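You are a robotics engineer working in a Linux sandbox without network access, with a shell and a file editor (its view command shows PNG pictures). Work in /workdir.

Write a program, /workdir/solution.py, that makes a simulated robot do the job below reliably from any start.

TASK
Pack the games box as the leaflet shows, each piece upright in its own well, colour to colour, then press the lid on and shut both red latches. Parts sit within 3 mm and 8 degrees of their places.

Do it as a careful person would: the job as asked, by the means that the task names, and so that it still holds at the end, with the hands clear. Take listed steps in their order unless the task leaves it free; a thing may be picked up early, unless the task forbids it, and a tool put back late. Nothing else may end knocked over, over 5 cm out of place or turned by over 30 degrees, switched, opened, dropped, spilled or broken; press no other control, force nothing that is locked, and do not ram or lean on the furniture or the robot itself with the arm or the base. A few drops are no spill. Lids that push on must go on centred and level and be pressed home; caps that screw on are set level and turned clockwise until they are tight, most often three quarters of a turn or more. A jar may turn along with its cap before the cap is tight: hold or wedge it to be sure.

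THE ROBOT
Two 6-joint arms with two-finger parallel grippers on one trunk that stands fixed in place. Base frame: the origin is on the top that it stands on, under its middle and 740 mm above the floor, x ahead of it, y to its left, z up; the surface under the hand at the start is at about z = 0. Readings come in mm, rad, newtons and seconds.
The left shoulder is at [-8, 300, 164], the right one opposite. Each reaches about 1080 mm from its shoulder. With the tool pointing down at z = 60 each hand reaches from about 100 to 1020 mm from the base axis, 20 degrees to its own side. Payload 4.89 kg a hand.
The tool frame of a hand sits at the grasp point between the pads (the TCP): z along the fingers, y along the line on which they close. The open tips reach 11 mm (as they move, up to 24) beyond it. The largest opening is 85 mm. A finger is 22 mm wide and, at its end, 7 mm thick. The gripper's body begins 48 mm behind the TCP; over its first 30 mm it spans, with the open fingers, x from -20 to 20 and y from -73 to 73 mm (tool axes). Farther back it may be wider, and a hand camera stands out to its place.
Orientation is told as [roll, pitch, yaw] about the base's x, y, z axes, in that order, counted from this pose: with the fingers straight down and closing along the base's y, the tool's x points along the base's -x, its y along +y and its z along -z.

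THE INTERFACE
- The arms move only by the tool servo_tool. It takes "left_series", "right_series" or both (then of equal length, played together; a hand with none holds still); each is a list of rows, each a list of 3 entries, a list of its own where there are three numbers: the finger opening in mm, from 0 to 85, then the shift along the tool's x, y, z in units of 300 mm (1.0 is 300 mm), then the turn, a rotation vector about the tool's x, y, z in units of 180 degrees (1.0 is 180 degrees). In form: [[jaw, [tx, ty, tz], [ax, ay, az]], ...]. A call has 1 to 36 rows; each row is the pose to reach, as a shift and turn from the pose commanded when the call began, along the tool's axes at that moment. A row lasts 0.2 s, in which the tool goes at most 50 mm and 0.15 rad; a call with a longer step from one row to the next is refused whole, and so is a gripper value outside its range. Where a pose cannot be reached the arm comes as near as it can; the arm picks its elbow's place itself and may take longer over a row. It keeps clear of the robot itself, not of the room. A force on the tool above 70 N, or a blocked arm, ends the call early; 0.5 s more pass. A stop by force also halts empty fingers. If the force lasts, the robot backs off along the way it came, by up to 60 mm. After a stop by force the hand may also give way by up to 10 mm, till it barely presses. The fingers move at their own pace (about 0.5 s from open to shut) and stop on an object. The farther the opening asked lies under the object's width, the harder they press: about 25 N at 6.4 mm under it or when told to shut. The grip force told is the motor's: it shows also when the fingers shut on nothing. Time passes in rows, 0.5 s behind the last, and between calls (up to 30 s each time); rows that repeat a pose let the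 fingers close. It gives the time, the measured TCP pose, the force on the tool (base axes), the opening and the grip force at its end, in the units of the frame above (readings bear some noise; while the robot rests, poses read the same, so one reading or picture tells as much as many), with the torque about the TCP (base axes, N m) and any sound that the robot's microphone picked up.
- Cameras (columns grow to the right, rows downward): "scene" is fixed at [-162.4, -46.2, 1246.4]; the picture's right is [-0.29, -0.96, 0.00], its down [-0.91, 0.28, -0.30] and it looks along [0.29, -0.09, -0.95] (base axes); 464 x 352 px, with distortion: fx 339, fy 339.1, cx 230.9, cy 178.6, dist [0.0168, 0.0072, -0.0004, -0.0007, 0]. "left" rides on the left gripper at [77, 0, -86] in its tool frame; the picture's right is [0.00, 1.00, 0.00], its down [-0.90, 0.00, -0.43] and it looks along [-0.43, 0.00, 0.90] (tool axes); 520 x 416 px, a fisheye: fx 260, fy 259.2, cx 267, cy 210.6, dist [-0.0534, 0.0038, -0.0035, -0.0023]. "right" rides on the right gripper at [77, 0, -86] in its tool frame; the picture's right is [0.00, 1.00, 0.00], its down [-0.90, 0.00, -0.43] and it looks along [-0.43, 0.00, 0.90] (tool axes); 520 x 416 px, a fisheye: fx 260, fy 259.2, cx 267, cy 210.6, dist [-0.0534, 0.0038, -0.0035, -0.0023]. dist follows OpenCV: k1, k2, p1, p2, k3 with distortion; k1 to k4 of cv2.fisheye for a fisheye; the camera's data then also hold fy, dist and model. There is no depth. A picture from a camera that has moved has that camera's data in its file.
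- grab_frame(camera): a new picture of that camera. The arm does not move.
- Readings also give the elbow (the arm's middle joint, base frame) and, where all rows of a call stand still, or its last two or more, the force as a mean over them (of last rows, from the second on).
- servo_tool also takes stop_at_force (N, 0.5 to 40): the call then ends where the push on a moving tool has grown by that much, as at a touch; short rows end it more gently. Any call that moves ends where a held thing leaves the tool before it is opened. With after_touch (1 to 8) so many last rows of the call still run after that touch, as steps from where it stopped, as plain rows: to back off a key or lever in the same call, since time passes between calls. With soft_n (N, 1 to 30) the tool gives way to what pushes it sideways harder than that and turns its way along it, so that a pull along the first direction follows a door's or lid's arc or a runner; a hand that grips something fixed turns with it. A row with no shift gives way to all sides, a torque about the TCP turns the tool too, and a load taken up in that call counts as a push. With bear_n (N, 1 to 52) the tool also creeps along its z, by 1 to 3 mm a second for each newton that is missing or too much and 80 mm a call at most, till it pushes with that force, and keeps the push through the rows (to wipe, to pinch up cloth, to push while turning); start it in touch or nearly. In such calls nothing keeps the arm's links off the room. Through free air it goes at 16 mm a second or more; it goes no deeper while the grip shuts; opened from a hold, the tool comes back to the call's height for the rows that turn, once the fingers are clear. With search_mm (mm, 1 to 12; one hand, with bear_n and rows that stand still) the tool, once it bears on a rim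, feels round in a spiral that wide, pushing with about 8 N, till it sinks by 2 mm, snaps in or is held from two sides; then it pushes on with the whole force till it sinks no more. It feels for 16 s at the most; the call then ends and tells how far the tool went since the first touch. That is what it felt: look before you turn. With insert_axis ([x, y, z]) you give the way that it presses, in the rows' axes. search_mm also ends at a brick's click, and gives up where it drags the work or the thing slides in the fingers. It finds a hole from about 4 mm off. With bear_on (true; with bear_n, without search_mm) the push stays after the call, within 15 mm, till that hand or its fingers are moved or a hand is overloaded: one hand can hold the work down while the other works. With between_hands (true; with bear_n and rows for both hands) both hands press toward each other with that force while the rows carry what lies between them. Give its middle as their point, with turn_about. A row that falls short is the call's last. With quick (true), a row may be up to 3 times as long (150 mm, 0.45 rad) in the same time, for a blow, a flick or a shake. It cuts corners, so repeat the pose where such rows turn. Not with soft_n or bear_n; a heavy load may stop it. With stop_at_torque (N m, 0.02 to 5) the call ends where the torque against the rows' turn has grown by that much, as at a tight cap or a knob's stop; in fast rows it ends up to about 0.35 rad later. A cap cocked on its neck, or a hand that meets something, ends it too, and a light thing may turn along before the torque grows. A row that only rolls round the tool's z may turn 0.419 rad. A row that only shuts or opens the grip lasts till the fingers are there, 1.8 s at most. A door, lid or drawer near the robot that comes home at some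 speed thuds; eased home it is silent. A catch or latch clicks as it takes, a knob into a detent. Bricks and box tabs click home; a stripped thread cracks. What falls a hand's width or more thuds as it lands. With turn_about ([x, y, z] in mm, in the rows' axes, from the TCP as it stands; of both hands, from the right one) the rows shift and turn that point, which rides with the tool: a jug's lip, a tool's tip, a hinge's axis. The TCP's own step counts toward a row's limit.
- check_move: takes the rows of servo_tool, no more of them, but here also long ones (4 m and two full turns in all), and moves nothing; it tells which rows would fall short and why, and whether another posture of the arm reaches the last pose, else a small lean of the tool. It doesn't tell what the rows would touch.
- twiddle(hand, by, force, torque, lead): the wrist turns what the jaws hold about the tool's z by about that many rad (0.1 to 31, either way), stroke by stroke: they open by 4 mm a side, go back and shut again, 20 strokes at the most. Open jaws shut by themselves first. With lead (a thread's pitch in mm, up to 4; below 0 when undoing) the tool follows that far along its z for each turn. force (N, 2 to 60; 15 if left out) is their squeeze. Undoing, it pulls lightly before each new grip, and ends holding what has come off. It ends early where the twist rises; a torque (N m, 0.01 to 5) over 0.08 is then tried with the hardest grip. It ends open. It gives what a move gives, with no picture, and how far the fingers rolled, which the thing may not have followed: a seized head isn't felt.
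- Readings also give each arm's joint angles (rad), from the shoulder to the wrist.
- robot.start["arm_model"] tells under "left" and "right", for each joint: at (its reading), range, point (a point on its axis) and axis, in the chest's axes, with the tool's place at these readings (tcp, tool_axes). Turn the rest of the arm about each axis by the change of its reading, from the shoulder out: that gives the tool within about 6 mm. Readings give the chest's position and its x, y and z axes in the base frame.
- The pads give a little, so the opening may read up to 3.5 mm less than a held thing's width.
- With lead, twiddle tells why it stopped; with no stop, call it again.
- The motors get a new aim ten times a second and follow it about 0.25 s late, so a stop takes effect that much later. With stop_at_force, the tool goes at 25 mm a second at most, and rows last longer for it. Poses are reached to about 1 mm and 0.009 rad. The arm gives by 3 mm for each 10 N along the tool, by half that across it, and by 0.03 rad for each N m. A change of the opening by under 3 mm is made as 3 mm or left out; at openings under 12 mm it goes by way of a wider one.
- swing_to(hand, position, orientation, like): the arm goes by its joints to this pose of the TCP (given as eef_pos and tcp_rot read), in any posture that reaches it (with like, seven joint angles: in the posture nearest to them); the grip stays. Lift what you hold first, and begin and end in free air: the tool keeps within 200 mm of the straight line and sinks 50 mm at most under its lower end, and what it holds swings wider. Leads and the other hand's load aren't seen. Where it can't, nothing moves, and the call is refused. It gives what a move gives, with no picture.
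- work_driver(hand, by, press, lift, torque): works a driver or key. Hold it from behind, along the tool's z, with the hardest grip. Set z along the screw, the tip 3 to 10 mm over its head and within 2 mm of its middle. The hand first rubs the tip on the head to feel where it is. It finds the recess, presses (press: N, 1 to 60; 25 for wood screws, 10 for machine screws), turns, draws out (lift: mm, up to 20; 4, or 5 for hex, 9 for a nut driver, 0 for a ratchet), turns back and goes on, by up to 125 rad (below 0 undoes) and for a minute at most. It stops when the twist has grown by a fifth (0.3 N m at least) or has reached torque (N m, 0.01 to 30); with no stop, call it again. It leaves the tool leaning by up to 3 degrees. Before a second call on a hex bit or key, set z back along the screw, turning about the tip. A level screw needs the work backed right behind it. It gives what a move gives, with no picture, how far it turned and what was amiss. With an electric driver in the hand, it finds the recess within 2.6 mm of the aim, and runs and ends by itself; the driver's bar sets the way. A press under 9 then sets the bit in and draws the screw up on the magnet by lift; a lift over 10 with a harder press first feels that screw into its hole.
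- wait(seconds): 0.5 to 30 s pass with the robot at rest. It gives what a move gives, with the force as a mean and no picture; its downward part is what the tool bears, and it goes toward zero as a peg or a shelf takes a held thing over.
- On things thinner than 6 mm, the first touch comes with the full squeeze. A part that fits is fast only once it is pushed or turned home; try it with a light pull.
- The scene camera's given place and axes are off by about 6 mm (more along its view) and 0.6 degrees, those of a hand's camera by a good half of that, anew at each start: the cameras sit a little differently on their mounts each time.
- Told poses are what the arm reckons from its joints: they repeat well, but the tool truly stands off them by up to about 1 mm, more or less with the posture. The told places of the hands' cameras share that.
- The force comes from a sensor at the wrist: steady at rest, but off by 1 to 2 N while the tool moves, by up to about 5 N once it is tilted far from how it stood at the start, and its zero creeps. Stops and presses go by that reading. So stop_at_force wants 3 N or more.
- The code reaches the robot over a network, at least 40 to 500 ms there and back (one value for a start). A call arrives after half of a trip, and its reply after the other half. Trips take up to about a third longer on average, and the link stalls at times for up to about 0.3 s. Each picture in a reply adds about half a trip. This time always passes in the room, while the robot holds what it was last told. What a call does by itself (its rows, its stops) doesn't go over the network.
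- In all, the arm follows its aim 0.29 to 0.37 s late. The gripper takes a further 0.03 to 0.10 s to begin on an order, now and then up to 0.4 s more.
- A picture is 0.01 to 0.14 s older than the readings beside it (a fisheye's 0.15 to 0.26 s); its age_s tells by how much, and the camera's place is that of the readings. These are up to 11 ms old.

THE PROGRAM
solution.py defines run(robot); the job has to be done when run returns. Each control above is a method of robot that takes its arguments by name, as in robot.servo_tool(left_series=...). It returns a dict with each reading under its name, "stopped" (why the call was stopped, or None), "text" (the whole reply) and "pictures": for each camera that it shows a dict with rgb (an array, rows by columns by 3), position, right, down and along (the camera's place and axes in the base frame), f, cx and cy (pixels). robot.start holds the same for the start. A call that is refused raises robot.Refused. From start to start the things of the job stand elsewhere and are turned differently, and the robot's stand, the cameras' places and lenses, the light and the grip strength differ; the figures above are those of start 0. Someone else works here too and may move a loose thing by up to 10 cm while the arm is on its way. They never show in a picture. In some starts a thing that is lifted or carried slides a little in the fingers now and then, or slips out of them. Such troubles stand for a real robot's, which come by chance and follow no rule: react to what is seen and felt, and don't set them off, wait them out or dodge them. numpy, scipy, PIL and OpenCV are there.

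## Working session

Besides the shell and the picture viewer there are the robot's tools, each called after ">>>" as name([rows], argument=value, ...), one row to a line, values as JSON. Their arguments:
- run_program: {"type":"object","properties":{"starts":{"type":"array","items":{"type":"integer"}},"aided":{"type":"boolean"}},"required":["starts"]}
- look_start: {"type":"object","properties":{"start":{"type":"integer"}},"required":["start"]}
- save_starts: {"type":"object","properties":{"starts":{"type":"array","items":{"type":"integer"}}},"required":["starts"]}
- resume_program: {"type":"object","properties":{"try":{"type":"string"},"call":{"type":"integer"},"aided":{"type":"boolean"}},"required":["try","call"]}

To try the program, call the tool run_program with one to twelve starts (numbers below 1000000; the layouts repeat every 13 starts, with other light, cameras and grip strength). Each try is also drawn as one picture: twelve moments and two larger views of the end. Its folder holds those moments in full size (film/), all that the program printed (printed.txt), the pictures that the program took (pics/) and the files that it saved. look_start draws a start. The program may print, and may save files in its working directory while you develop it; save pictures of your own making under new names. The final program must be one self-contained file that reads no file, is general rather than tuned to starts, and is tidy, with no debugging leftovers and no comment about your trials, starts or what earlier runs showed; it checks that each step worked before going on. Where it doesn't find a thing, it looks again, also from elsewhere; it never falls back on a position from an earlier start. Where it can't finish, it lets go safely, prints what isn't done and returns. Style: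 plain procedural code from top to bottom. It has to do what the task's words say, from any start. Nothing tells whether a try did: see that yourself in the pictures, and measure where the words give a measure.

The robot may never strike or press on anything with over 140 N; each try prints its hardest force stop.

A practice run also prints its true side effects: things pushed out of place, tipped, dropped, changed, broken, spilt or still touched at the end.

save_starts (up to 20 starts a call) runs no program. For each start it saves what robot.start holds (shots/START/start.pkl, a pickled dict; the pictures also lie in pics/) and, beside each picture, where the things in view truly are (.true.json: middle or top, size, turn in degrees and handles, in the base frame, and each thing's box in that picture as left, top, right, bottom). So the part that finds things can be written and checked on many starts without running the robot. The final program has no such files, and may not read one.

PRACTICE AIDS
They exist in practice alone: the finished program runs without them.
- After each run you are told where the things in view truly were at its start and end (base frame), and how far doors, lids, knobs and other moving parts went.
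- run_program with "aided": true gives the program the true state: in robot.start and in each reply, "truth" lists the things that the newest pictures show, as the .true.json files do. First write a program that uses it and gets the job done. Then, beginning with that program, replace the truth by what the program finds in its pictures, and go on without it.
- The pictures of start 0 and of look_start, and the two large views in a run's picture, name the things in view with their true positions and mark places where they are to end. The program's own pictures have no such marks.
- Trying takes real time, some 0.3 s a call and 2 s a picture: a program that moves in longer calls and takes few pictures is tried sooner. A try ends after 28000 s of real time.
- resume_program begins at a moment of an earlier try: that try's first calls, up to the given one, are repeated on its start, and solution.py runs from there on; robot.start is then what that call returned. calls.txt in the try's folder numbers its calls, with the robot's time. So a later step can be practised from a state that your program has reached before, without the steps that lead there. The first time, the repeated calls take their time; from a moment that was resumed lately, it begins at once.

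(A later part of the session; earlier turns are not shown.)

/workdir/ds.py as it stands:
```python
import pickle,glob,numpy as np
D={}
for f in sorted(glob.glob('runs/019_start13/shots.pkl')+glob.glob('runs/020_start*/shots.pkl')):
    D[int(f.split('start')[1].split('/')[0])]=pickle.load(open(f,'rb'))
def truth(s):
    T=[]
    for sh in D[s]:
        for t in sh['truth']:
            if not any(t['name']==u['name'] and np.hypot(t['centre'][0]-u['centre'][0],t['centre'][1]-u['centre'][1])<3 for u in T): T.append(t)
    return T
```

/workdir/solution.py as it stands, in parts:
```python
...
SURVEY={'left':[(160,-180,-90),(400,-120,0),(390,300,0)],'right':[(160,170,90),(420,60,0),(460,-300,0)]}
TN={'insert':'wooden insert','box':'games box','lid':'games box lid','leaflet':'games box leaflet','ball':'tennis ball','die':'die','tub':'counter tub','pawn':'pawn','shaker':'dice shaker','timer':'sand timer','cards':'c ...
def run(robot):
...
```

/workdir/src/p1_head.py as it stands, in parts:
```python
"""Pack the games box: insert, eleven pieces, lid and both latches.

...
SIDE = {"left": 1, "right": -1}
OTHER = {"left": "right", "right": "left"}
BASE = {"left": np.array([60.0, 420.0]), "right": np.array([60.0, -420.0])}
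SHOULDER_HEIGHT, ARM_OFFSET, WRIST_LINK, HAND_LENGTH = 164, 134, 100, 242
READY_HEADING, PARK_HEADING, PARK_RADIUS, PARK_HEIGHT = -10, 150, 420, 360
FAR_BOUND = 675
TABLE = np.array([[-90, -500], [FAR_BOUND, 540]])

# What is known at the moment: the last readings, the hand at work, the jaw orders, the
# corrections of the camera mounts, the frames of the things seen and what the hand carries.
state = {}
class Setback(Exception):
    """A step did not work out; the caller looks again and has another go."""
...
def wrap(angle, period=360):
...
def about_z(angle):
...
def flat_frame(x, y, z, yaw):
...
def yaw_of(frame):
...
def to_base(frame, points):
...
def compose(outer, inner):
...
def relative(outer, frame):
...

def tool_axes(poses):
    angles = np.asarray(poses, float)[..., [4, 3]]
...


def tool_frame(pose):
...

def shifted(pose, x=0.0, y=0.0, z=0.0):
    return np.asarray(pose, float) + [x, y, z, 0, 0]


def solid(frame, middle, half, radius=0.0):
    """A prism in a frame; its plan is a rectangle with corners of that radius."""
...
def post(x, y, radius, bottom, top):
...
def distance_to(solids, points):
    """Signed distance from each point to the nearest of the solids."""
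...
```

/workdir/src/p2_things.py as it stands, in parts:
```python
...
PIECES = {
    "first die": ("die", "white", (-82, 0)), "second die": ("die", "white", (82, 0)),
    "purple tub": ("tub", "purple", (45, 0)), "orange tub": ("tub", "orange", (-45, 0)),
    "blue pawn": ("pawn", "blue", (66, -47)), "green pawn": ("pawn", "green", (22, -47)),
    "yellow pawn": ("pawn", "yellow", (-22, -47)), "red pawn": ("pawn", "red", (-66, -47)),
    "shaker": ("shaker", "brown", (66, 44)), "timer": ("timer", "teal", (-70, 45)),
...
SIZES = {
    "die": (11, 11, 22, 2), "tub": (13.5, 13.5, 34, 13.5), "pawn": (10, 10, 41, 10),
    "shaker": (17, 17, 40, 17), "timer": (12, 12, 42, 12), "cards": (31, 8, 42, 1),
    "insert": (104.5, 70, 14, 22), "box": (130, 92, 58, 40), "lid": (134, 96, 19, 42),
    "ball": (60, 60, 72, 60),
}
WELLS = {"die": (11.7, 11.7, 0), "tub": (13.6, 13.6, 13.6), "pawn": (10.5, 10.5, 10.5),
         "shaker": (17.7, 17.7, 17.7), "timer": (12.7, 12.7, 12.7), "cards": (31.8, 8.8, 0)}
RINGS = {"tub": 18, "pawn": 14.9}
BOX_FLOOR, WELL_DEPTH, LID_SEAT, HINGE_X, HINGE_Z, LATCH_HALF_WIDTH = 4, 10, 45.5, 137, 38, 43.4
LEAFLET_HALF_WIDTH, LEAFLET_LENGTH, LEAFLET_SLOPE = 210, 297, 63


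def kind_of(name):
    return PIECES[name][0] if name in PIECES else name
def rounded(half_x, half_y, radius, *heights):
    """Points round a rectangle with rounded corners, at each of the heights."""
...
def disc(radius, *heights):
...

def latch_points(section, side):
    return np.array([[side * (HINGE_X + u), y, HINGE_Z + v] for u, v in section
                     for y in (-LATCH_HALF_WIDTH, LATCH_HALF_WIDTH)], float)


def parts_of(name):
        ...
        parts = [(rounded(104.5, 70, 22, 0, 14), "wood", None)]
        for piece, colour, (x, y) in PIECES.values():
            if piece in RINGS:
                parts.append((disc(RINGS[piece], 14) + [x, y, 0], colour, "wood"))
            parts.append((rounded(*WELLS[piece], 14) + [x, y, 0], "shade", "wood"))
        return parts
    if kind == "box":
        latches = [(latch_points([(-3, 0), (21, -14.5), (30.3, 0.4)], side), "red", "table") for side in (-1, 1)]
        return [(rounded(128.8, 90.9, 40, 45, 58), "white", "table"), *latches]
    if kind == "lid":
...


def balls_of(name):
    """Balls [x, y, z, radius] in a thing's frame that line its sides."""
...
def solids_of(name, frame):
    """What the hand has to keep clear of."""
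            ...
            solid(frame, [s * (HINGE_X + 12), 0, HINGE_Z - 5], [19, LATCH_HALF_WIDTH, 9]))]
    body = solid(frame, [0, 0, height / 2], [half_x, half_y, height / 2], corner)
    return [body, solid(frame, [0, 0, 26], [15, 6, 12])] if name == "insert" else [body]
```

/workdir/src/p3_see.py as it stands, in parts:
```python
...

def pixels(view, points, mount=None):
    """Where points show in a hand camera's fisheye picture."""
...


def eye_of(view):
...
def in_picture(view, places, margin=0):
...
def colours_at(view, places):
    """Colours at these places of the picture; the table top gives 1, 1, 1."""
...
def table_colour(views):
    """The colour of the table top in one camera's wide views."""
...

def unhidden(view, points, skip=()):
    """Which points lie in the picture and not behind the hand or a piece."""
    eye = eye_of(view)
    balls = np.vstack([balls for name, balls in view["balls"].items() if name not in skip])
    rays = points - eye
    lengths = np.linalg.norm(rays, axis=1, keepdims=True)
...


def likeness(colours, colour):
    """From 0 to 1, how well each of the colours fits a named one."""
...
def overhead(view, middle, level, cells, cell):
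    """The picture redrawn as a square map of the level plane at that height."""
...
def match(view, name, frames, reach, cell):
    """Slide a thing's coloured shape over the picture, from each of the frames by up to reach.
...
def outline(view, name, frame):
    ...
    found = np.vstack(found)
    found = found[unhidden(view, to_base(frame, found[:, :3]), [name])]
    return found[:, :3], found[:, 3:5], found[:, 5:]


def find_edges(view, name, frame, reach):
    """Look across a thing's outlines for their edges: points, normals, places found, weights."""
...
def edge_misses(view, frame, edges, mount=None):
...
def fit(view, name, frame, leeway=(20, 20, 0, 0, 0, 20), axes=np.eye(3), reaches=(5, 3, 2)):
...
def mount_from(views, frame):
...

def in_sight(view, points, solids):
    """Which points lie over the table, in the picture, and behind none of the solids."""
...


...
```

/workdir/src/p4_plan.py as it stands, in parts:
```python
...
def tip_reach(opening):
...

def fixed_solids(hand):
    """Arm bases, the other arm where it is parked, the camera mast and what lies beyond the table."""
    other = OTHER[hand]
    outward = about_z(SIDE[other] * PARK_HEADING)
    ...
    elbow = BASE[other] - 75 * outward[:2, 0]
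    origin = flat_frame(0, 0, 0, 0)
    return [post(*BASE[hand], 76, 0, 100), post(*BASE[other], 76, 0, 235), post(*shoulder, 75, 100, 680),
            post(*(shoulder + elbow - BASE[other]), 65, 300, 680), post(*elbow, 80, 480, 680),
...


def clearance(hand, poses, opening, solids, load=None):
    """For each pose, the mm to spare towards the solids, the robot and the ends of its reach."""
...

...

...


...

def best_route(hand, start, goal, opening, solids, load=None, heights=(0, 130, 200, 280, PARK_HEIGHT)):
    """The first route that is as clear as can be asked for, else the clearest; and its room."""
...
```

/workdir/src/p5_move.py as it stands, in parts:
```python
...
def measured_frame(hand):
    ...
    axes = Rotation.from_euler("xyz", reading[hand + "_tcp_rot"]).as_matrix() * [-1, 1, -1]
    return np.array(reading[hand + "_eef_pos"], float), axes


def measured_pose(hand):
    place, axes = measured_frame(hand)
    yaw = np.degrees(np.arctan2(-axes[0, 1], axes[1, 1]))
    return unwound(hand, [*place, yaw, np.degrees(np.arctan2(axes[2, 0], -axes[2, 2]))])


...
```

View /workdir/v/a.png

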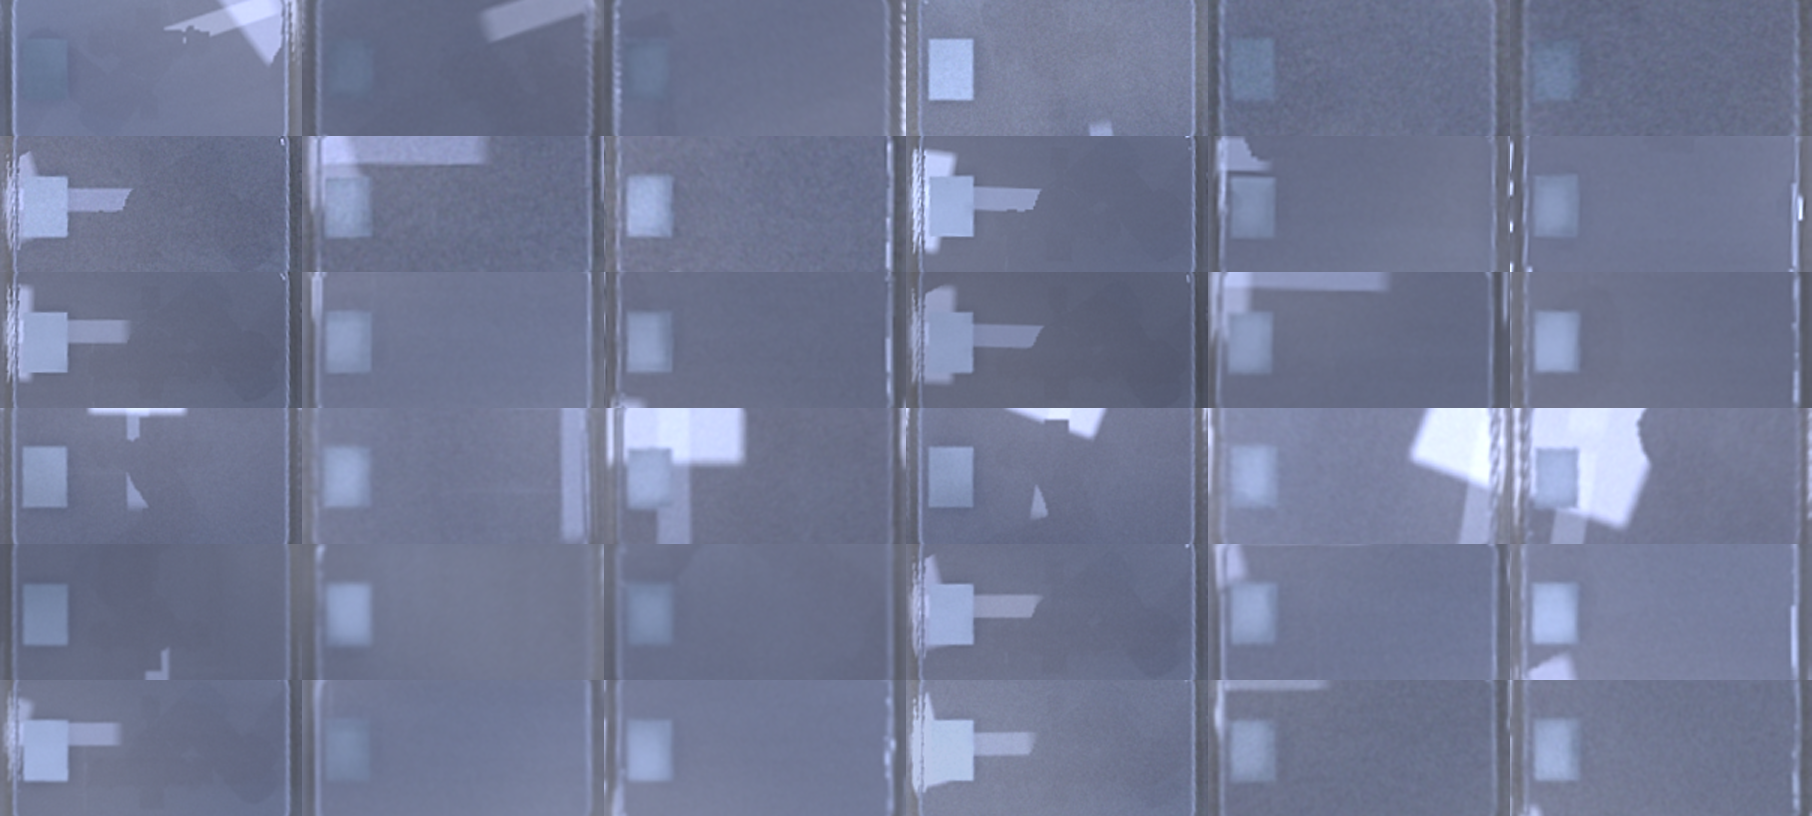

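```bash
cd /workdir && python - <<'EOF'
s=open('src/p3_see.py').read()
s=s[:s.index('def in_sight(')]
s=s.replace('''def unhidden(view, points, skip=()):
    """Which points lie in the picture and not behind the hand or a piece."""
    eye = eye_of(view)
    balls = np.vstack([balls for name, balls in view["balls"].items() if name not in skip])
''','''def unhidden(view, points, but=None):
    """Which points lie in the picture and not behind the hand or a piece."""
    eye = eye_of(view)
    pieces = [moved_balls(frame_of(name), balls_of(name)) for name in PIECES if name in state["things"] and name != but]
    balls = np.vstack([view["balls"], *pieces])
''').replace("found[:, :3]), [name])]","found[:, :3]), name)]")
s=s.replace('''def pixels(view''','''def look(robot, hand):
    """A picture from a hand at rest. Its camera's place also tells the bias of the hand's readings."""
    state["reading"] = robot.wait(seconds=0.5)
    picture = robot.grab_frame(camera=hand)["pictures"][hand]
    place, axes = measured_frame(hand)
    state["pictures"][hand] += 1
    state["bias"][hand] += (picture["position"] - place - axes @ CAMERA_PLACE) / state["pictures"][hand]
    return dict(picture, hand=hand, rgb=picture["rgb"].astype(np.float32),
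                axes=np.array([picture["right"], picture["down"], picture["along"]]),
                balls=moved_balls(measured_frame(hand), hand_balls(measured_width(hand))))


def pixels(view''',1)
s+='''# ---------------------------------------------------------------- finding things

def in_sight(view, points, solids):
    """Which points lie over the table, in the picture, and behind none of the solids."""
    rays = points[:, None] + np.linspace(-0.02, 0.7, 50)[:, None] * (eye_of(view) - points)[:, None]
    over_table = np.all((points[:, :2] > TABLE[0]) & (points[:, :2] < TABLE[1]), axis=1)
    return over_table & in_picture(view, pixels(view, points), 5) & (distance_to(solids, rays).min(1) > 0)


def shows_pips(view, frame):
    """Dark spots on top tell a die from a glint."""
    top = np.stack(np.broadcast_arrays(*np.meshgrid(np.arange(-10, 11), np.arange(-10, 11)), 22), -1)
    light = cv2.GaussianBlur(colours_at(view, pixels(view, to_base(frame, top))).mean(2), (0, 0), 1)
    return (light / (cv2.morphologyEx(light, cv2.MORPH_CLOSE, np.ones((9, 9))) + 0.01))[3:-3, 3:-3].min() < 0.88


def sightings(view, name):
    """The places where a piece may stand in this view: (score, frame)."""
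    kind, colour, _ = PIECES[name]
    eye = eye_of(view)
    cell = eye[2] / 200
    alike = likeness(overhead(view, eye, 20, 270, cell), colour)
    spots = cv2.GaussianBlur(alike, (0, 0), 5 / cell) - cv2.GaussianBlur(alike, (0, 0), 18 / cell)
    rows, columns = np.nonzero((spots > 0.15) & (spots == cv2.dilate(spots, np.ones((int(30 / cell),) * 2))))
    places = np.c_[eye[:2] + (np.c_[columns, rows] - 270) * cell, np.full(len(rows), 20.0)]
    places = places[np.argsort(-spots[rows, columns])]
    found = []
    for x, y, _ in places[in_sight(view, places, obstacles(name) + robot_feet())][:6]:
        turns = range(0, SYMMETRY[kind], 10) if kind in SYMMETRY else [0]
        score, frame = match(view, name, [flat_frame(x, y, 0, turn) for turn in turns], 20, cell * 0.7)
        if score > 0.25:
            frame, support, _ = fit(view, name, frame, (20, 20, 0, 0, 0, 20 * (kind in SYMMETRY)), reaches=(3, 2))
            if kind != "die" or shows_pips(view, frame):
                found.append((score * support, frame))
    return found


def gap_between(a, b):
    return np.linalg.norm(a[0][:2] - b[0][:2])


def find_piece(name, views, within=np.inf):
    """Note the place on which the views agree best. Tells whether there is one."""
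    found = [sighting for view in views for sighting in sightings(view, name)]
    if name in state["things"]:
        found = [(score - 0.001 * gap_between(frame, frame_of(name)), frame) for score, frame in found
                 if gap_between(frame, frame_of(name)) < within]
    votes = [score + sum(s for s, other in found if gap_between(frame, other) < 18) for score, frame in found]
    if not found or max(votes) < 0.6:
        return False
    state["things"][name] = found[np.argmax(votes)][1]
    return True


def find_large(name, views):
    """Note the frame of the insert, box, lid, leaflet or ball. Tells whether a view shows it."""
    turns = {"insert": range(0, 360, 6), "leaflet": range(-24, 25, 4), "ball": [0]}.get(name, range(0, 180, 6))
    level = frame_of(name)[0][2] if name in state["things"] else 0
    best = (0.1 if name == "insert" else 0.2, None)
    for view in views:
        eye = eye_of(view)
        score, frame = match(view, name, [flat_frame(eye[0], eye[1], level, turn) for turn in turns], 0.8 * eye[2], 4)
        if score > best[0] and np.all((frame[0][:2] > TABLE[0]) & (frame[0][:2] < TABLE[1])):
            score, frame = match(view, name, [turned(frame, turn) for turn in (-4, -2, 0, 2, 4)], 24, 2)
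            frame, support, _ = fit(view, name, frame, reaches=(6, 3, 2))
            if score * support ** 0.5 > best[0]:
                best = (score * support ** 0.5, frame)
    if best[1] is not None:
        state["things"][name] = best[1]
    return best[1] is not None


def find(name, views):
    return find_piece(name, views) if name in PIECES else find_large(name, views)


def seen_again(view, name):
    """Correct a thing's frame by a close view, also if it was moved. Tells whether it shows."""
    if name in PIECES:
        return find_piece(name, [view], within=150)
    for searched in (False, True):
        if searched and not find_large(name, [view]):
            return False
        frame, support, edges = fit(view, name, frame_of(name))
        if support > 0.6 and len(edges[0]) > 80:
            state["things"][name] = frame
            return True
    return False


def label_end(view):
    """-1 or 1: the end of the empty box that bears the pale green label."""
    patch = np.stack(np.broadcast_arrays(*np.meshgrid(np.arange(60, 81), np.arange(-14, 15)), 2), -1)
    ends = [colours_at(view, pixels(view, to_base(frame_of("box"), patch * [end, 1, 1]))).mean((0, 1)) for end in (-1, 1)]
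    return -1 if ends[0][0] / ends[0][1] < ends[1][0] / ends[1][1] else 1
'''
open('src/p3_see.py','w').write(s)

s=open('src/p2_things.py').read()
s=s.replace('''RINGS = {"tub": 18, "pawn": 14.9}
''','''RINGS = {"tub": 18, "pawn": 14.9}
SYMMETRY = {"die": 90, "cards": 180, "insert": 180, "lid": 180}
# How a thing is held: its width there, the opening beforehand, and the height of the finger tips.
GRIPS = {"die": (22, 38, 12.5), "tub": (27, 42, 16), "pawn": (14, 34, 15), "shaker": (34, 50, 18),
         "timer": (24, 40, 18), "cards": (16, 32, 18), "insert": (12, 30, 18), "lid": (27, 38, 10.2)}
''')
s=s.replace('''        for piece, colour, (x, y) in PIECES.values():
            if piece in RINGS:
                parts.append((disc(RINGS[piece], 14) + [x, y, 0], colour, "wood"))
            parts.append((rounded(*WELLS[piece], 14) + [x, y, 0], "shade", "wood"))
''','''        for piece, (shape, colour, (x, y)) in PIECES.items():
            if shape in RINGS:
                parts.append((disc(RINGS[shape], 14) + [x, y, 0], colour, "wood"))
            if piece not in state["packed"]:
                parts.append((rounded(*WELLS[shape], 14) + [x, y, 0], "shade", "wood"))
''')
s=s.replace('''def latch_points(section, side):
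    return np.array([[side * (HINGE_X + u), y, HINGE_Z + v] for u, v in section
                     for y in (-LATCH_HALF_WIDTH, LATCH_HALF_WIDTH)], float)
''','''def latch_frame(box, end, angle):
    """The frame of a latch that stands open by the angle: on its hinge, x outward when shut."""
    hinge = compose(box, flat_frame(end * HINGE_X, 0, HINGE_Z, 90 - 90 * end))
    return compose(hinge, (np.zeros(3), Rotation.from_euler("y", angle, degrees=True).as_matrix()))
''')
s=s.replace('''    if kind == "box":
        latches = [(latch_points([(-3, 0), (21, -14.5), (30.3, 0.4)], side), "red", "table") for side in (-1, 1)]
''','''    latch = np.array([[x, s * LATCH_HALF_WIDTH, z] for x, z in ((1.5, -2.5), (2.8, 25.8), (-14.6, 26.6)) for s in (-1, 1)])
    if kind == "latch":
        return [(latch, "red", "pink")]
    if kind == "box":
        latches = [(to_base(latch_frame(flat_frame(0, 0, 0, 0), end, 118), latch), "red", "table") for end in (-1, 1)]
''')
s=s.replace('''    body = solid(frame, [0, 0, height / 2], [half_x, half_y, height / 2], corner)
    return [body, solid(frame, [0, 0, 26], [15, 6, 12])] if name == "insert" else [body]
''','''    if name == "insert":
        return [solid(frame, [0, 0, 2], [half_x, half_y, 2], corner), solid(frame, [0, 0, 26], [15, 6, 12])]
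    return [solid(frame, [0, 0, height / 2], [half_x, half_y, height / 2], corner)]


def well_frame(name):
    return compose(frame_of("insert"), flat_frame(*PIECES[name][2], SIZES["insert"][2] - WELL_DEPTH, 0))


def frame_of(name):
    """Where a thing is now, as far as is known."""
    if name == state["held"]:
        return compose(measured_frame(state["hand"]), state["grip"])
    return well_frame(name) if name in state["packed"] else state["things"][name]


def obstacles(*without):
    return [part for name in state["things"] if name != state["held"] and name not in without
            for part in solids_of(name, frame_of(name))]


def moved_balls(frame, balls):
    return np.c_[to_base(frame, balls[:, :3]), balls[:, 3]]


def carried_balls():
    return state["held"] and moved_balls(state["grip"], balls_of(state["held"]))
''')
open('src/p2_things.py','w').write(s)

s=open('src/p1_head.py').read()
s=s.replace("READY_HEADING, PARK","CAMERA_PLACE = np.array([77.0, 0.0, -86.0])\nREADY_HEADING, PARK")
s=s.replace('''def tool_axes(''','''def turned(frame, angle):
    """The frame turned on the spot about the vertical."""
    return frame[0], about_z(angle) @ frame[1]


def tool_axes(''')
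s=s.replace('''def shifted(''','''def pose_of(frame):
    place, axes = frame
    return np.array([*place, *np.degrees([np.arctan2(-axes[0, 1], axes[1, 1]), np.arctan2(axes[2, 0], -axes[2, 2])])])


def pose_for(goal, grip):
    """The pose of the hand that brings a thing, held in this frame of the tool, to the goal."""
    return pose_of(compose(goal, relative(grip, flat_frame(0, 0, 0, 0))))


def shifted(''')
open('src/p1_head.py','w').write(s)

s=open('src/p4_plan.py').read()
s=s.replace('''def fixed_solids(hand):
    """Arm bases, the other arm where it is parked, the camera mast and what lies beyond the table."""
''','''def robot_feet():
    """The arms' bases and the camera mast between them."""
    bracket = solid(flat_frame(0, 0, 0, 0), [-12, 0, 80], [68, 22, 36], 10)
    return [*(post(*base, 76, 0, 100) for base in BASE.values()), post(0, 0, 46, 0, 45), post(-10, 0, 28, 0, 500), bracket]


def fixed_solids(hand):
    """The robot's fixed parts, the other arm where it is parked, and what lies beyond the table."""
''')
a=s.index("    origin = flat_frame(0, 0, 0, 0)\n"); b=s.index("def clearance")
s=s[:a]+'''    return [*robot_feet(), post(*BASE[other], 76, 0, 235), post(*shoulder, 75, 100, 680),
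            post(*(shoulder + elbow - BASE[other]), 65, 300, 680), post(*elbow, 80, 480, 680),
            solid(flat_frame(FAR_BOUND, 0, 0, 0), [100, 0, 500], [100, 1500, 600])]


'''+s[b:]
s=s.replace("heights=(0, 130, 200, 280, PARK_HEIGHT)","heights=(115, 150, 210, 290, PARK_HEIGHT)")
open('src/p4_plan.py','w').write(s)

s=open('src/p5_move.py').read()
s=s.replace('''    return np.array(reading[hand + "_eef_pos"], float), axes
''','''    return reading[hand + "_eef_pos"] + state["bias"][hand], axes
''')
s=s.replace('''    place, axes = measured_frame(hand)
    yaw = np.degrees(np.arctan2(-axes[0, 1], axes[1, 1]))
    return unwound(hand, [*place, yaw, np.degrees(np.arctan2(axes[2, 0], -axes[2, 2]))])
''','''    return unwound(hand, pose_of(measured_frame(hand)))
''')
open('src/p5_move.py','w').write(s)
EOF
cat > src/p6_hold.py <<'EOF'

# ---------------------------------------------------------------- looking about

def viewpoints(hand, frame, height, yaws, aside=0):
    """The clear poses, for these yaws, from which the camera looks down on a thing."""
    poses = np.array([[*(frame[0] + about_z(yaw) @ [0.25 * height, aside, 0])[:2], height, yaw, 0] for yaw in yaws])
    return poses[clearance(hand, poses, state["jaw"][hand], obstacles()) > 10]


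def look_over(robot, hand, name):
    """Look at the whole of the box, or of what is in or on it, with its length across the picture."""
    yaw = yaw_of(frame_of(name))
    poses = np.vstack([viewpoints(hand, frame_of(name), 180, yaws) for yaws in ([yaw - 90, yaw + 90], [yaw, yaw + 180])])
    if not len(poses):
        raise Setback(f"no clear view of the {name}")
    travel(robot, hand, min(poses[:2], key=lambda pose: abs(unwound(hand, pose)[3] - measured_pose(hand)[3])
                            + abs(wrap(pose[3] - yaw - 90, 180)) * 9), opening=max(state["jaw"][hand], 60))
    return look(robot, hand)


def survey_views(robot, hand):
    use_hand(robot, hand)
    for x, y, yaw in SURVEY[hand]:
        travel(robot, hand, np.array([x, y, SURVEY_HEIGHT, yaw, 15]), heights=[SURVEY_HEIGHT])
        yield look(robot, hand)


def search(robot, name):
    """Look for a thing round its last known place, then all over the table."""
    hand, views = state["hand"], []
    if name in state["things"]:
        for pose in viewpoints(hand, frame_of(name), 220, measured_pose(hand)[3] + np.array([0, 120, -120])):
            travel(robot, hand, pose)
            views.append(look(robot, hand))
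            if find(name, views):
                return
    for hand in (hand, OTHER[hand]):
        use_hand(robot, hand)
        stops = np.array([[x, y, 200, yaw, 10] for x, y in SEARCH_PLACES for yaw in (0, 90, -90, 180)], float)
        rooms = np.where(stops[:, 1] * SIDE[hand] < 200, clearance(hand, stops, state["jaw"][hand], obstacles()), 0)
        for choices, room in zip(stops.reshape(-1, 4, 5), rooms.reshape(-1, 4)):
            if room.max() > 15:
                travel(robot, hand, choices[np.argmax(room > 15)])
                views.append(look(robot, hand))
                if find(name, views[-2:]):
                    return
    raise Setback(f"the {name} is nowhere to be seen")


def observe(robot, hand, name):
    """Get an exact frame of the insert, box or lid, wherever it now is. Returns the view."""
    for _ in range(3):
        bring_in(robot, hand)
        believed = frame_of(name)
        view = look_over(robot, hand, name)
        if not seen_again(view, name):
            search(robot, name)
        elif gap_between(believed, frame_of(name)) < 15:
            return view
    raise Setback(f"the {name} could not be measured")


def bring_in(robot, hand):
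    """Put a hand to work; the first time, learn how its camera sits from views of the insert."""
    use_hand(robot, hand)
    if hand in state["calibrated"]:
        return
    insert = frame_of("insert")
    yaws = arm_directions(hand, insert[0])[0] + np.arange(-120, 121, 20)
    around = viewpoints(hand, insert, 135, yaws)
    if len(around) < 4:
        raise Setback(f"the {hand} hand cannot look at the insert")
    sides = [viewpoints(hand, insert, 135, [around[len(around) // 2][3]], aside) for aside in (-40, 40)]
    views = []
    for pose in np.vstack([around[0], *sides, around[-1]]):
        travel(robot, hand, pose, opening=70)
        views.append(look(robot, hand))
    mount, insert, support = mount_from(views, insert)
    if support < 0.55 or np.linalg.norm(mount[:3]) > 25:
        search(robot, "insert")
        raise Setback(f"the {hand} camera's views of the insert disagree")
    state["mount"][hand], state["things"]["insert"] = mount, insert
    state["calibrated"].add(hand)


# ---------------------------------------------------------------- taking and setting down

def alike_frames(name, frame):
    """The frames in which a thing fills the same place."""
    return [turned(frame, turn) for turn in range(0, 360, SYMMETRY.get(kind_of(name), 15))]


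def grips_on(name):
    """The poses in which a thing can be taken, each with what speaks against it."""
    width, _, tips = GRIPS[kind_of(name)]
    offsets = {"lid": (0, -18, 18), "cards": (0, -12, 12)}.get(name, [0])
    grips = []
    for frame in alike_frames(name, frame_of(name)):
        for lean in {"insert": [0], "lid": (0, 8, -8)}.get(name, (0, 12, 22, -12)):
            height = tips + tip_reach(width) * np.cos(np.radians(lean)) + 11 * abs(np.sin(np.radians(lean)))
            grips += [(np.array([*to_base(frame, [offset, 0, height]), yaw_of(frame), lean]), 0.5 * abs(lean) + 0.3 * abs(offset))
                      for offset in offsets]
    return grips


def room_above(hand, poses, opening, solids, load=None):
    """The room at each pose and on the way down to it."""
    return np.min([clearance(hand, poses + [0, 0, up, 0, 0], opening, solids, load) for up in (0, 20, HOVER)], axis=0)


def best_goal(hand, name, grip, goals):
    """Of the goals for a thing held so, the one with most room and the best view: (merit, goal)."""
    poses = np.array([pose_for(goal, grip) for goal in goals])
    load = moved_balls(grip, balls_of(name)) if name not in PIECES else None
    solids = obstacles(name) if name in PIECES else obstacles(name, "box", "insert", *state["packed"])
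    room = room_above(hand, poses, GRIPS[kind_of(name)][0] + RELEASE, solids, load)
    cameras = poses[:, :3] + tool_axes(poses) @ CAMERA_PLACE
    merit = np.minimum(room, 7) - 0.02 * np.linalg.norm((cameras - frame_of("box")[0])[:, :2], axis=1)
    merit[room < 1.5] = -np.inf
    return merit.max(), goals[merit.argmax()]


def plan_grip(name, goals):
    """The hand and pose for taking a thing that leave most room, here and at one of its goals."""
    poses, drawbacks = map(np.array, zip(*grips_on(name)))
    options = []
    for hand in SIDE:
        room = room_above(hand, poses, GRIPS[kind_of(name)][1], obstacles(name, *(["box"] if name == "lid" else [])))
        turns = np.array([abs(unwound(hand, pose)[3] - measured_pose(hand)[3]) for pose in poses])
        merits = np.minimum(room, 12) - drawbacks - (0.015 * turns if hand == state["hand"] else 7)
        options += [(merit, hand, pose) for merit, pose, spare in zip(merits, poses, room) if spare > 1.5]
    best = (-np.inf, None, None)
    for merit, hand, pose in sorted(options, key=lambda option: -option[0])[:60]:
        if merit + 6 < best[0]:
            break
        merit += best_goal(hand, name, relative(tool_frame(pose), frame_of(name)), goals)[0]
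        if merit > best[0]:
            best = (merit, hand, pose)
    if best[1] is None:
        raise Setback(f"no room to take the {name}")
    return best[1:]


def lower(robot, hand, pose, last, force=3.0):
    """Go down to a pose, exactly over it for the last mm and up to a touch. Returns the height left."""
    if not slide(robot, hand, shifted(pose, z=last), step=5, stop_at_force=force + 2):
        settle(robot, hand, shifted(pose, z=last))
        slide(robot, hand, shifted(pose, z=-3), step=1.2, stop_at_force=force)
    return measured_pose(hand)[2] - pose[2]


def rise(robot, hand, height):
    slide(robot, hand, shifted(measured_pose(hand), z=height), step=15)


def holds(hand, name):
    return abs(measured_width(hand) - GRIPS[kind_of(name)][0] + 0.5) < 3


def take(robot, name, goals):
    """Look at a thing from just above and shut the fingers on it. Returns the hand."""
    opening, hover = GRIPS[kind_of(name)][1], 100 if name == "lid" else HOVER
    hand, pose = plan_grip(name, goals)
    for _ in range(5):
        bring_in(robot, hand)
        travel(robot, hand, shifted(pose, z=hover), opening)
        view = look(robot, hand)
        if not seen_again(view, name):
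            search(robot, name)
            view = None
        for other in PIECES if view else ():
            if other != name and other not in state["packed"] and gap_between(frame_of(other), frame_of(name)) < 150:
                seen_again(view, other)
        aimed_hand, aimed = hand, pose
        hand, pose = plan_grip(name, goals)
        change = pose - aimed
        if view and hand == aimed_hand and np.linalg.norm([*change[:3], wrap(change[3]), change[4]]) < 12:
            break
    else:
        raise Setback(f"the {name} does not stay in one place")
    slide(robot, hand, shifted(pose, z=hover))
    if slide(robot, hand, pose, step=5, stop_at_force=5):
        if measured_pose(hand)[2] > pose[2] + 3:
            raise Setback(f"the fingers met something over the {name}")
        pose[2] = measured_pose(hand)[2] + 1
    settle(robot, hand, pose)
    set_jaw(robot, hand, 0)
    if not holds(hand, name):
        set_jaw(robot, hand, opening)
        raise Setback(f"the fingers missed the {name}")
    place, axes = relative(measured_frame(hand), frame_of(name))[0], relative(tool_frame(pose), frame_of(name))[1]
    state.update(held=name, grip=(place * [1, 0, 1], axes), origin=frame_of(name))
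    return hand


def release(robot, hand, frame, height=HOVER):
    """Let go of the thing, which now rests in this frame, and go up from it."""
    name = state["held"]
    set_jaw(robot, hand, GRIPS[kind_of(name)][0] + RELEASE)
    state["things"][name], state["held"] = frame, None
    rise(robot, hand, height)


def let_go(robot):
    """After a setback: put back what the hand still holds, and lift the hand clear."""
    hand, name = state["hand"], state["held"]
    if hand is None:
        return
    state["reading"] = robot.wait(seconds=1)
    if name and measured_width(hand) < 6:
        state["things"][name], state["held"] = flat_frame(*frame_of(name)[0][:2], 0, yaw_of(frame_of(name))), None
        set_jaw(robot, hand, 60)
    rise(robot, hand, max(115 - measured_pose(hand)[2], 0))
    if state["held"]:
        pose = pose_for(state["origin"], state["grip"])
        travel(robot, hand, shifted(pose, z=HOVER))
        lower(robot, hand, pose, 12)
        release(robot, hand, state["origin"])
EOF
cat > src/p7_job.py <<'EOF'


# ---------------------------------------------------------------- the job

def find_everything(robot):
    views = []
    for hand in ("left", "right"):
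        own = list(survey_views(robot, hand))
        state["table"][hand] = table_colour(own)
        views += own
    for name in ("leaflet", "ball", "lid", "box", "insert", "cards", *list(PIECES)[:-1]):
        find(name, views)
    for name in ("leaflet", "lid", "box", "insert", *PIECES):
        if name not in state["things"]:
            search(robot, name)


def hand_for(name):
    """The hand that reaches farthest round a thing."""
    yaws = np.arange(0, 360, 30)
    return max(SIDE, key=lambda hand: len(viewpoints(hand, frame_of(name), 135, yaws)) + 2 * (hand == state["hand"]))


def grip_seen(robot, hand, leeway):
    """Look whether the held thing has slid in the fingers, and correct the grip. Returns the view."""
    view, name, tool = look(robot, hand), state["held"], measured_frame(hand)
    if not holds(hand, name):
        raise Setback(f"the {name} is no longer held properly")
    frame, support, _ = fit(view, name, frame_of(name), leeway, tool[1])
    if support > 0.5:
        state["grip"] = relative(tool, frame)
    return view


def pack_insert(robot):
    hand = hand_for("insert")
    bring_in(robot, hand)
    view = observe(robot, hand, "box")
    if label_end(view) > 0:
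        state["things"]["box"] = turned(frame_of("box"), 180)
    goal = compose(frame_of("box"), flat_frame(0, 0, BOX_FLOOR, 0))
    hand = take(robot, "insert", [goal])
    rise(robot, hand, 30)
    travel(robot, hand, shifted(pose_for(goal, state["grip"]), z=75))
    grip_seen(robot, hand, (10, 2, 6, 1, 10, 2))
    pose = pose_for(goal, state["grip"])
    slide(robot, hand, shifted(pose, z=70))
    if lower(robot, hand, pose, 12, force=4) > 3:
        raise Setback("the insert does not go down into the box")
    release(robot, hand, goal)
    view = observe(robot, hand, "insert")
    if not seen_again(view, "box") or gap_between(frame_of("box"), frame_of("insert")) > 3:
        raise Setback("the insert is not in the middle of the box")


def sits_in_well(view, name):
    frame, support, _ = fit(view, name, well_frame(name), (6, 6, 0, 0, 0, 0), reaches=(3, 2))
    return support > 0.4 and gap_between(frame, well_frame(name)) < 2.5


def pack_piece(robot, name):
    hand = take(robot, name, alike_frames(name, well_frame(name)))
    rise(robot, hand, 20)
    turn = relative(well_frame(name), best_goal(hand, name, state["grip"], alike_frames(name, well_frame(name)))[1])
    travel(robot, hand, shifted(pose_for(compose(well_frame(name), turn), state["grip"]), z=HOVER + 10))
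    believed = frame_of("insert")
    view = grip_seen(robot, hand, (0, 0, 0, 0, 0, 0))
    if not seen_again(view, "insert"):
        raise Setback("the insert is not to be seen")
    state["things"]["box"] = compose(frame_of("insert"), relative(believed, frame_of("box")))
    pose = pose_for(compose(well_frame(name), turn), state["grip"])
    slide(robot, hand, shifted(pose, z=HOVER))
    height = lower(robot, hand, pose, WELL_DEPTH + 3)
    if height > 3:
        state["reading"] = robot.servo_tool(**{hand + "_series": [[0, [0, 0, 0], [0, 0, 0]]] * 3}, bear_n=6, search_mm=4,
                                            insert_axis=(measured_frame(hand)[1].T @ [0, 0, -1]).tolist())
        height = measured_pose(hand)[2] - pose[2]
    if height > 3:
        raise Setback(f"the {name} does not go into its well")
    release(robot, hand, well_frame(name), HOVER + 10)
    state["packed"].append(name)
    view = look(robot, hand)
    if not (seen_again(view, "insert") and sits_in_well(view, name)):
        state["packed"].remove(name)
        raise Setback(f"the {name} does not stand in its well")


def put_lid_on(robot):
    seat = flat_frame(0, 0, LID_SEAT, 0)
    hand = plan_grip("lid", alike_frames("lid", compose(frame_of("box"), seat)))[0]
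    observe(robot, hand, "box")
    goals = alike_frames("lid", compose(frame_of("box"), seat))
    hand = take(robot, "lid", goals)
    rise(robot, hand, 25)
    goal = best_goal(hand, "lid", state["grip"], goals)[1]
    travel(robot, hand, shifted(pose_for(goal, state["grip"]), z=30), heights=(0, 150, 210))
    grip_seen(robot, hand, (10, 2, 3, 1, 5, 2))
    pose = pose_for(goal, state["grip"])
    if lower(robot, hand, pose, 20, force=6) > 4:
        raise Setback("the lid does not go down onto the box")
    release(robot, hand, goal, 30)


def press_lid(robot):
    hand, lid = state["hand"], frame_of("lid")
    poses = np.array([[*to_base(lid, [0, 0, 18.5 + tip_reach(0)]), yaw, 0] for yaw in yaw_of(lid) + np.array([0, 180])])
    pose = max(poses, key=lambda p: min(clearance(hand, p, 0, obstacles("lid", "box"))[0], 20)
               - 0.01 * abs(unwound(hand, p)[3] - measured_pose(hand)[3]))
    travel(robot, hand, shifted(pose, z=20), opening=0, heights=[0])
    slide(robot, hand, shifted(pose, z=-12), step=1.5, stop_at_force=22)
    height = measured_pose(hand)[2] - pose[2]
    rise(robot, hand, 40)
    if height > 1.5:
        raise Setback("the lid is not home")


def latch_stroke(box, end, aside, yaw):
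    """The poses in which a finger's edge scoops a latch up and round, and pushes it home."""
    hinge = latch_frame(box, end, 0)
    return np.array([[*to_base(hinge, [out + 11, aside, up + 24]), yaw_of(hinge) + yaw, 0] for out, up in LATCH_PATH])


def plan_latch(box, end):
    """The best way to work one latch of a box that stands so: (room, hand, poses)."""
    solids = obstacles("box", "lid", "insert", *PIECES)
    options = []
    for hand in SIDE:
        for aside in (0, -20, 20):
            for yaw in (0, 180):
                poses = latch_stroke(box, end, aside, yaw)
                room = clearance(hand, np.vstack([shifted(poses[0], z=70), poses[::3]]), 20, solids).min()
                options.append((min(room, 12) - 0.1 * abs(aside) - 3 * (hand != state["hand"]), room, hand, poses))
    return max(options, key=lambda option: option[0])[1:]


def box_under_lid():
    return compose(frame_of("lid"), flat_frame(0, 0, -LID_SEAT, 0))


def drag_box(robot, shift):
    """Slide the covered box over the table by its lid's strap."""
    lid = frame_of("lid")
    goal = (lid[0] + shift, lid[1])
    hand = take(robot, "lid", [goal])
    slide(robot, hand, shifted(measured_pose(hand), *shift), step=4, stop_at_force=15)
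    release(robot, hand, frame_of("lid"))
    state["things"]["box"] = box_under_lid()


def make_room(robot):
    """Move the box by the least that lets a hand at both latches."""
    box = frame_of("box")
    solids = obstacles("box", "lid", "insert", *PIECES) + robot_feet()
    for distance in range(0, 101, 10):
        for angle in range(0, 360, 45) if distance else [0]:
            shift = about_z(angle) @ [distance, 0, 0]
            there = (box[0] + shift, box[1])
            balls = moved_balls(there, balls_of("box"))
            if (distance_to(solids, balls[:, :3]) > balls[:, 3]).all() and all(plan_latch(there, end)[0] > 4 for end in (-1, 1)):
                if distance:
                    drag_box(robot, shift)
                return
    raise Setback("there is no room at the latches")


def latch_angle(view, end):
    """How far a latch stands open, if it is seen to be up against the lid; else 118."""
    shut = latch_frame(box_under_lid(), end, 0)
    frame, support, _ = fit(view, "latch", shut, (0, 1, 0, 0, 20, 0), shut[1])
    return Rotation.from_matrix(shut[1].T @ frame[1]).as_rotvec(degrees=True)[1] if support > 0.4 else 118


def shut_latch(robot, end):
    _, hand, poses = plan_latch(frame_of("box"), end)
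    bring_in(robot, hand)
    travel(robot, hand, shifted(poses[0], z=70), opening=20)
    if slide(robot, hand, poses[0], step=5, stop_at_force=6):
        raise Setback("the fingers met something beside the latch")
    poses[:, 3] = measured_pose(hand)[3] + wrap(poses[:, 3] - measured_pose(hand)[3])
    play(robot, hand, poses[1:], stop_at_force=8)
    slide(robot, hand, poses[-3])
    rise(robot, hand, 50)


def shut_latches(robot):
    for _ in range(4):
        view = observe(robot, state["hand"], "lid")
        state["things"]["box"] = box_under_lid()
        open_ends = [end for end in (-1, 1) if latch_angle(view, end) > 3]
        if not open_ends:
            return
        make_room(robot)
        for end in open_ends:
            shut_latch(robot, end)
    raise Setback("a latch is still open")


def attempt(robot, step, *details):
    """Do a step, with a few more goes if it meets a setback. Tells whether it worked."""
    for _ in range(4):
        try:
            step(robot, *details)
            return True
        except (Setback, robot.Refused) as trouble:
            print("Setback:", trouble)
            let_go(robot)
    return False


def run(robot):
    state.update(reading=robot.start, hand=None, held=None, things={}, packed=[], table={}, calibrated=set(),
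                 jaw=dict.fromkeys(SIDE, 85.0), pictures=dict.fromkeys(SIDE, 0),
                 bias={hand: np.zeros(3) for hand in SIDE}, mount={hand: np.zeros(6) for hand in SIDE})
    steps = [("finding the things", find_everything), ("the insert", pack_insert),
             *[(f"the {name}", pack_piece, name) for name in PIECES],
             ("the lid", put_lid_on), ("pressing the lid home", press_lid), ("the latches", shut_latches)]
    while steps and attempt(robot, *steps[0][1:]):
        steps.pop(0)
    if steps:
        print("Not done:", ", ".join(step[0] for step in steps))
    else:
        print("The box is packed, its lid is on and both latches are shut.")
EOF
python - <<'EOF'
s=open('/workdir/src/p1_head.py').read()
s=s.replace("\n# What is known","""
# Hand places (x, y, yaw) that overlook the table, and nearer ones for a search.
SURVEY = {"left": [(160, -180, -90), (400, -120, 0), (390, 300, 0)],
          "right": [(160, 170, 90), (420, 60, 0), (460, -300, 0)]}
SURVEY_HEIGHT = 320
SEARCH_PLACES = [(120, -220), (330, -350), (520, -280), (350, -100), (150, -60), (150, 190), (380, 130), (380, 370)]
HOVER, RELEASE = 45, 8

# What is known""")
open('/workdir/src/p1_head.py','w').write(s)
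s=open('/workdir/src/p2_things.py').read()
s=s.replace("LEAFLET_HALF_WIDTH, LEAFLET_LENGTH, LEAFLET_SLOPE =","""# The way of the finger tip's edge round a hinge while it shuts the latch: mm outward and upward.
LATCH_PATH = [(37, -32), (30.6, -32), (29.9, -26.4), (28.3, -20), (26.5, -14), (26, -8.3), (24.7, -2.8), (22.7, 2.4),
              (20, 7), (17, 11), (13.2, 14.3), (10, 16.4), (6, 18), (3, 18.7), (0.5, 19), (-2, 19)]
LEAFLET_HALF_WIDTH, LEAFLET_LENGTH, LEAFLET_SLOPE =""",1)
open('/workdir/src/p2_things.py','w').write(s)
EOF
cat > dev.py <<'EOF'


# ======== development tail
import pickle as _pk, traceback as _tb, time as _time
np.set_printoptions(suppress=True,precision=1,linewidth=200)
_N=[0]; _T=[]
def _log(*a): print('%5.0f'%state['reading']['clock'],*a)
def _fs(f): return '(%.1f,%.1f,%.1f,%.1f)'%(*f[0],yaw_of(f))
_look=look
def look(robot,hand):
    import sys
    v=_look(robot,hand); tag=sys._getframe(1).f_code.co_name+'<'+sys._getframe(2).f_code.co_name
    st={k:x for k,x in state.items() if k!='reading'}; st['reading']={k:x for k,x in state['reading'].items() if k!='pictures'}
    _pk.dump(dict(view=dict(v,rgb=v['rgb'].astype(np.uint8)),state=st,tag=tag,truth=_T[-1] if _T else None,calls=_C[0]),open('look%03d.pkl'%_N[0],'wb')); _N[0]+=1
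    return v
_C=[0]
class _R:
    def __init__(s,r): s.r=r; s.Refused=r.Refused; s.start=r.start
    def __getattr__(s,k):
        def f(**kw):
            _C[0]+=1; o=getattr(s.r,k)(**kw)
            if o.get('truth') and k=='grab_frame': _T.append(o['truth'])
            if o.get('heard'): print('      heard',o['heard'],'call',_C[0])
            if o.get('stopped') and 'changed by as much' not in o['stopped']: print('      stopped',o['stopped'][:150],'call',_C[0])
            if 'search_mm' in kw: print('      search:',[l for l in o['text'].split('\n') if 'touch' in l or 'search' in l or 'felt' in l][:1])
            return o
        return f
def _wrap(name,fmt):
    f=globals()[name]
    def g(*a,**k):
        r=f(*a,**k); s=fmt(r,*a,**k)
        if s: _log(name,s)
        return r
    globals()[name]=g
_wrap('mount_from',lambda r,*a:'%s %s q%.2f'%(r[0][:3],np.degrees(r[0][3:]).round(2).tolist(),r[2]))
_wrap('take',lambda r,robot,name,*a:'%s %s %s w%.1f dx%.1f L%d C%d'%(name,r,measured_pose(r),measured_width(r),state['grip'][0][0],_N[0]-1,_C[0]))
_wrap('lower',lambda r,robot,hand,pose,*a,**k:'%.1f at %s miss %s L%d'%(r,pose,(measured_pose(hand)-pose)[:2],_N[0]-1))
_wrap('latch_angle',lambda r,v,e:'%d %.1f L%d C%d'%(e,r,_N[0]-1,_C[0]))
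_wrap('press_lid',lambda r,*a:'C%d'%_C[0])
_wrap('search',lambda r,robot,n:'%s %s L%d'%(n,_fs(frame_of(n)),_N[0]-1))
_wrap('drag_box',lambda r,robot,s:'%s'%s)
_wrap('find_everything',lambda r,*a:' '.join('%s(%.0f,%.0f)'%(n.replace(' pawn','P').replace(' tub','T'),*f[0][:2]) for n,f in state['things'].items()))
_run=run
def run(robot):
    t=_time.process_time()
    try: _run(_R(robot))
    except Exception: print(_tb.format_exc()[-900:])
    print('cpu %.0f looks %d calls %d'%(_time.process_time()-t,_N[0],_C[0]))
EOF
cat > mk.sh <<'EOF'
#!/bin/bash
cd /workdir; cat src/p[1-9]_*.py > core.py
if [ "$1" = final ]; then cp core.py solution.py; else cat core.py dev.py $1 > solution.py; fi
python -m pyflakes core.py 2>/dev/null; python -c "import solution"
EOF
chmod +x mk.sh; ./mk.sh
cat > vt.py <<'EOF'
import pickle,time,sys,glob
exec(''.join(open(f).read() for f in sorted(glob.glob('/workdir/src/p[1-9]_*.py'))))
from cam import sheet
np.set_printoptions(suppress=True,precision=2,linewidth=200)
def fresh():
    state.clear(); state.update(hand='right', held=None, things={}, packed=[], table={}, calibrated=set(),jaw=dict.fromkeys(SIDE, 85.0), pictures=dict.fromkeys(SIDE, 0),bias={hand: np.zeros(3) for hand in SIDE}, mount={hand: np.zeros(6) for hand in SIDE})
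def mkview(sh):
    pic=sh['pic']; b=hand_balls(sh['width']); b[:,:3]=to_base((sh['p'],sh['R']),b[:,:3])
    return dict(pic,rgb=pic['rgb'].astype(np.float32),axes=np.array([pic['right'],pic['down'],pic['along']]),hand=sh['hand'],balls=b,tag=sh['tag'],truth=sh['truth'],tool=(sh['p'],sh['R']))
def load(S):
    fresh(); V=[mkview(s) for s in S]
    for h in SIDE:
        vs=[v for v in V if v['hand']==h and v['tag']=='survey'] or [v for v in V if v['hand']==h]
        if vs: state['table'][h]=table_colour(vs)
    return V
def getlook(run,i):
    d=pickle.load(open(glob.glob(f'/workdir/runs/{run}*')[0]+'/look%03d.pkl'%i,'rb')); state.clear(); state.update(d['state'])
    return dict(d['view'],rgb=d['view']['rgb'].astype(np.float32),tag=d['tag'],truth=d['truth'],calls=d['calls'])
def nlooks(run): return len(glob.glob(glob.glob(f'/workdir/runs/{run}*')[0]+'/look*.pkl'))
def rgb(v,g=1.2): return np.clip(v['rgb']*g,0,255).astype(np.uint8)
def draw(view,name,frame,sc=3,edges=None,pad=14,im=None):
    if edges is None: edges=find_edges(view,name,frame,2)
    u=pixels(view,to_base(frame,edges[0]))
    big=cv2.resize(np.clip(view['rgb']*1.3,0,255).astype(np.uint8),None,fx=sc,fy=sc,interpolation=cv2.INTER_CUBIC)
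    m=edge_misses(view,frame,edges)
    for p,w,e,pl in zip(u,edges[3],m,edges[2]):
        c=(0,255,0) if (w>.2 and abs(e)<.8) else ((255,255,0) if w>.2 else (255,0,255))
        cv2.circle(big,tuple(np.round(((p+.5)*sc-.5)*16).astype(int)),12 if sc>2 else 8,c,-1,cv2.LINE_AA,4)
    if not len(u): return big
    a=np.maximum((u.min(0)-pad)*sc,0).astype(int); b=((u.max(0)+pad)*sc).astype(int)
    return big[a[1]:b[1],a[0]:b[0]]
TN={'insert':'wooden insert','box':'games box','lid':'games box lid','leaflet':'games box leaflet','ball':'tennis ball','die':'die','tub':'counter tub','pawn':'pawn','shaker':'dice shaker','timer':'sand timer','cards':'card pack'}
EOF
cat > t9.py <<'EOF'
from vt import *
from ds import D,truth
M=pickle.load(open('mounts.pkl','rb')); OUT={}
for s in D:
    V=load(D[s]); T=truth(s); t0=time.time(); o=[]
    for n in ("leaflet", "ball", "lid", "box", "insert", "cards", *list(PIECES)[:-1]):
        if not find(n,V[:6]): o.append(n+' MISSING'); continue
        f=frame_of(n); tt=[t for t in T if t['name']==TN[kind_of(n)]]
        d=min(((f[0][:2]+[97*(n=='leaflet'),0]-t['centre'][:2]) for t in tt),key=np.linalg.norm)
        if n=='leaflet': o.append('leaf %s %.1f'%(d.round(0),yaw_of(f)-tt[0]['yaw']-90))
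        elif np.linalg.norm(d)>10: o.append('%s %.0f'%(n,np.linalg.norm(d)))
    OUT[s]=dict(state['things'])
    state['mount']['right']=M[s]; ok=seen_again(V[9],'box'); t=[t for t in T if t['name']=='games box'][0]
    print(s,round(time.time()-t0),o,ok,'label',round(wrap(yaw_of(frame_of('box'))+(label_end(V[9])>0)*180-t['yaw'])))
pickle.dump(OUT,open('things.pkl','wb'))
EOF
python t9.py
```

```text
13 21 ['leaf [-2. -3.] -0.6', 'shaker 11'] True label 1
14 23 ['leaf [7. 2.] -0.2', 'shaker 13'] True label 0
15 22 ['leaf [ 3. -2.] -0.1'] True label 0
16 22 ['leaf [-2. -1.] -0.0', 'purple tub 12'] True label 0
17 21 ['leaf [ 4. -2.] 0.5'] True label 0
18 25 ['leaf [ 1. -5.] 0.1'] True label 0
19 22 ['leaflet MISSING', 'first die 11', 'second die 10', 'purple tub 10', 'orange tub 11', 'timer 11'] True label 0
20 25 ['leaf [ 212. -298.] 0.4'] True label 0
21 19 ['leaf [ 2. -3.] 0.4'] True label 0
22 24 ['leaf [ 6. -0.] 1.0'] True label 0
24 20 ['leaf [ 8. -1.] -0.4', 'second die 13'] True label 0
25 22 ['leaf [-4. -3.] -0.2', 'second die 11'] True label 0
```

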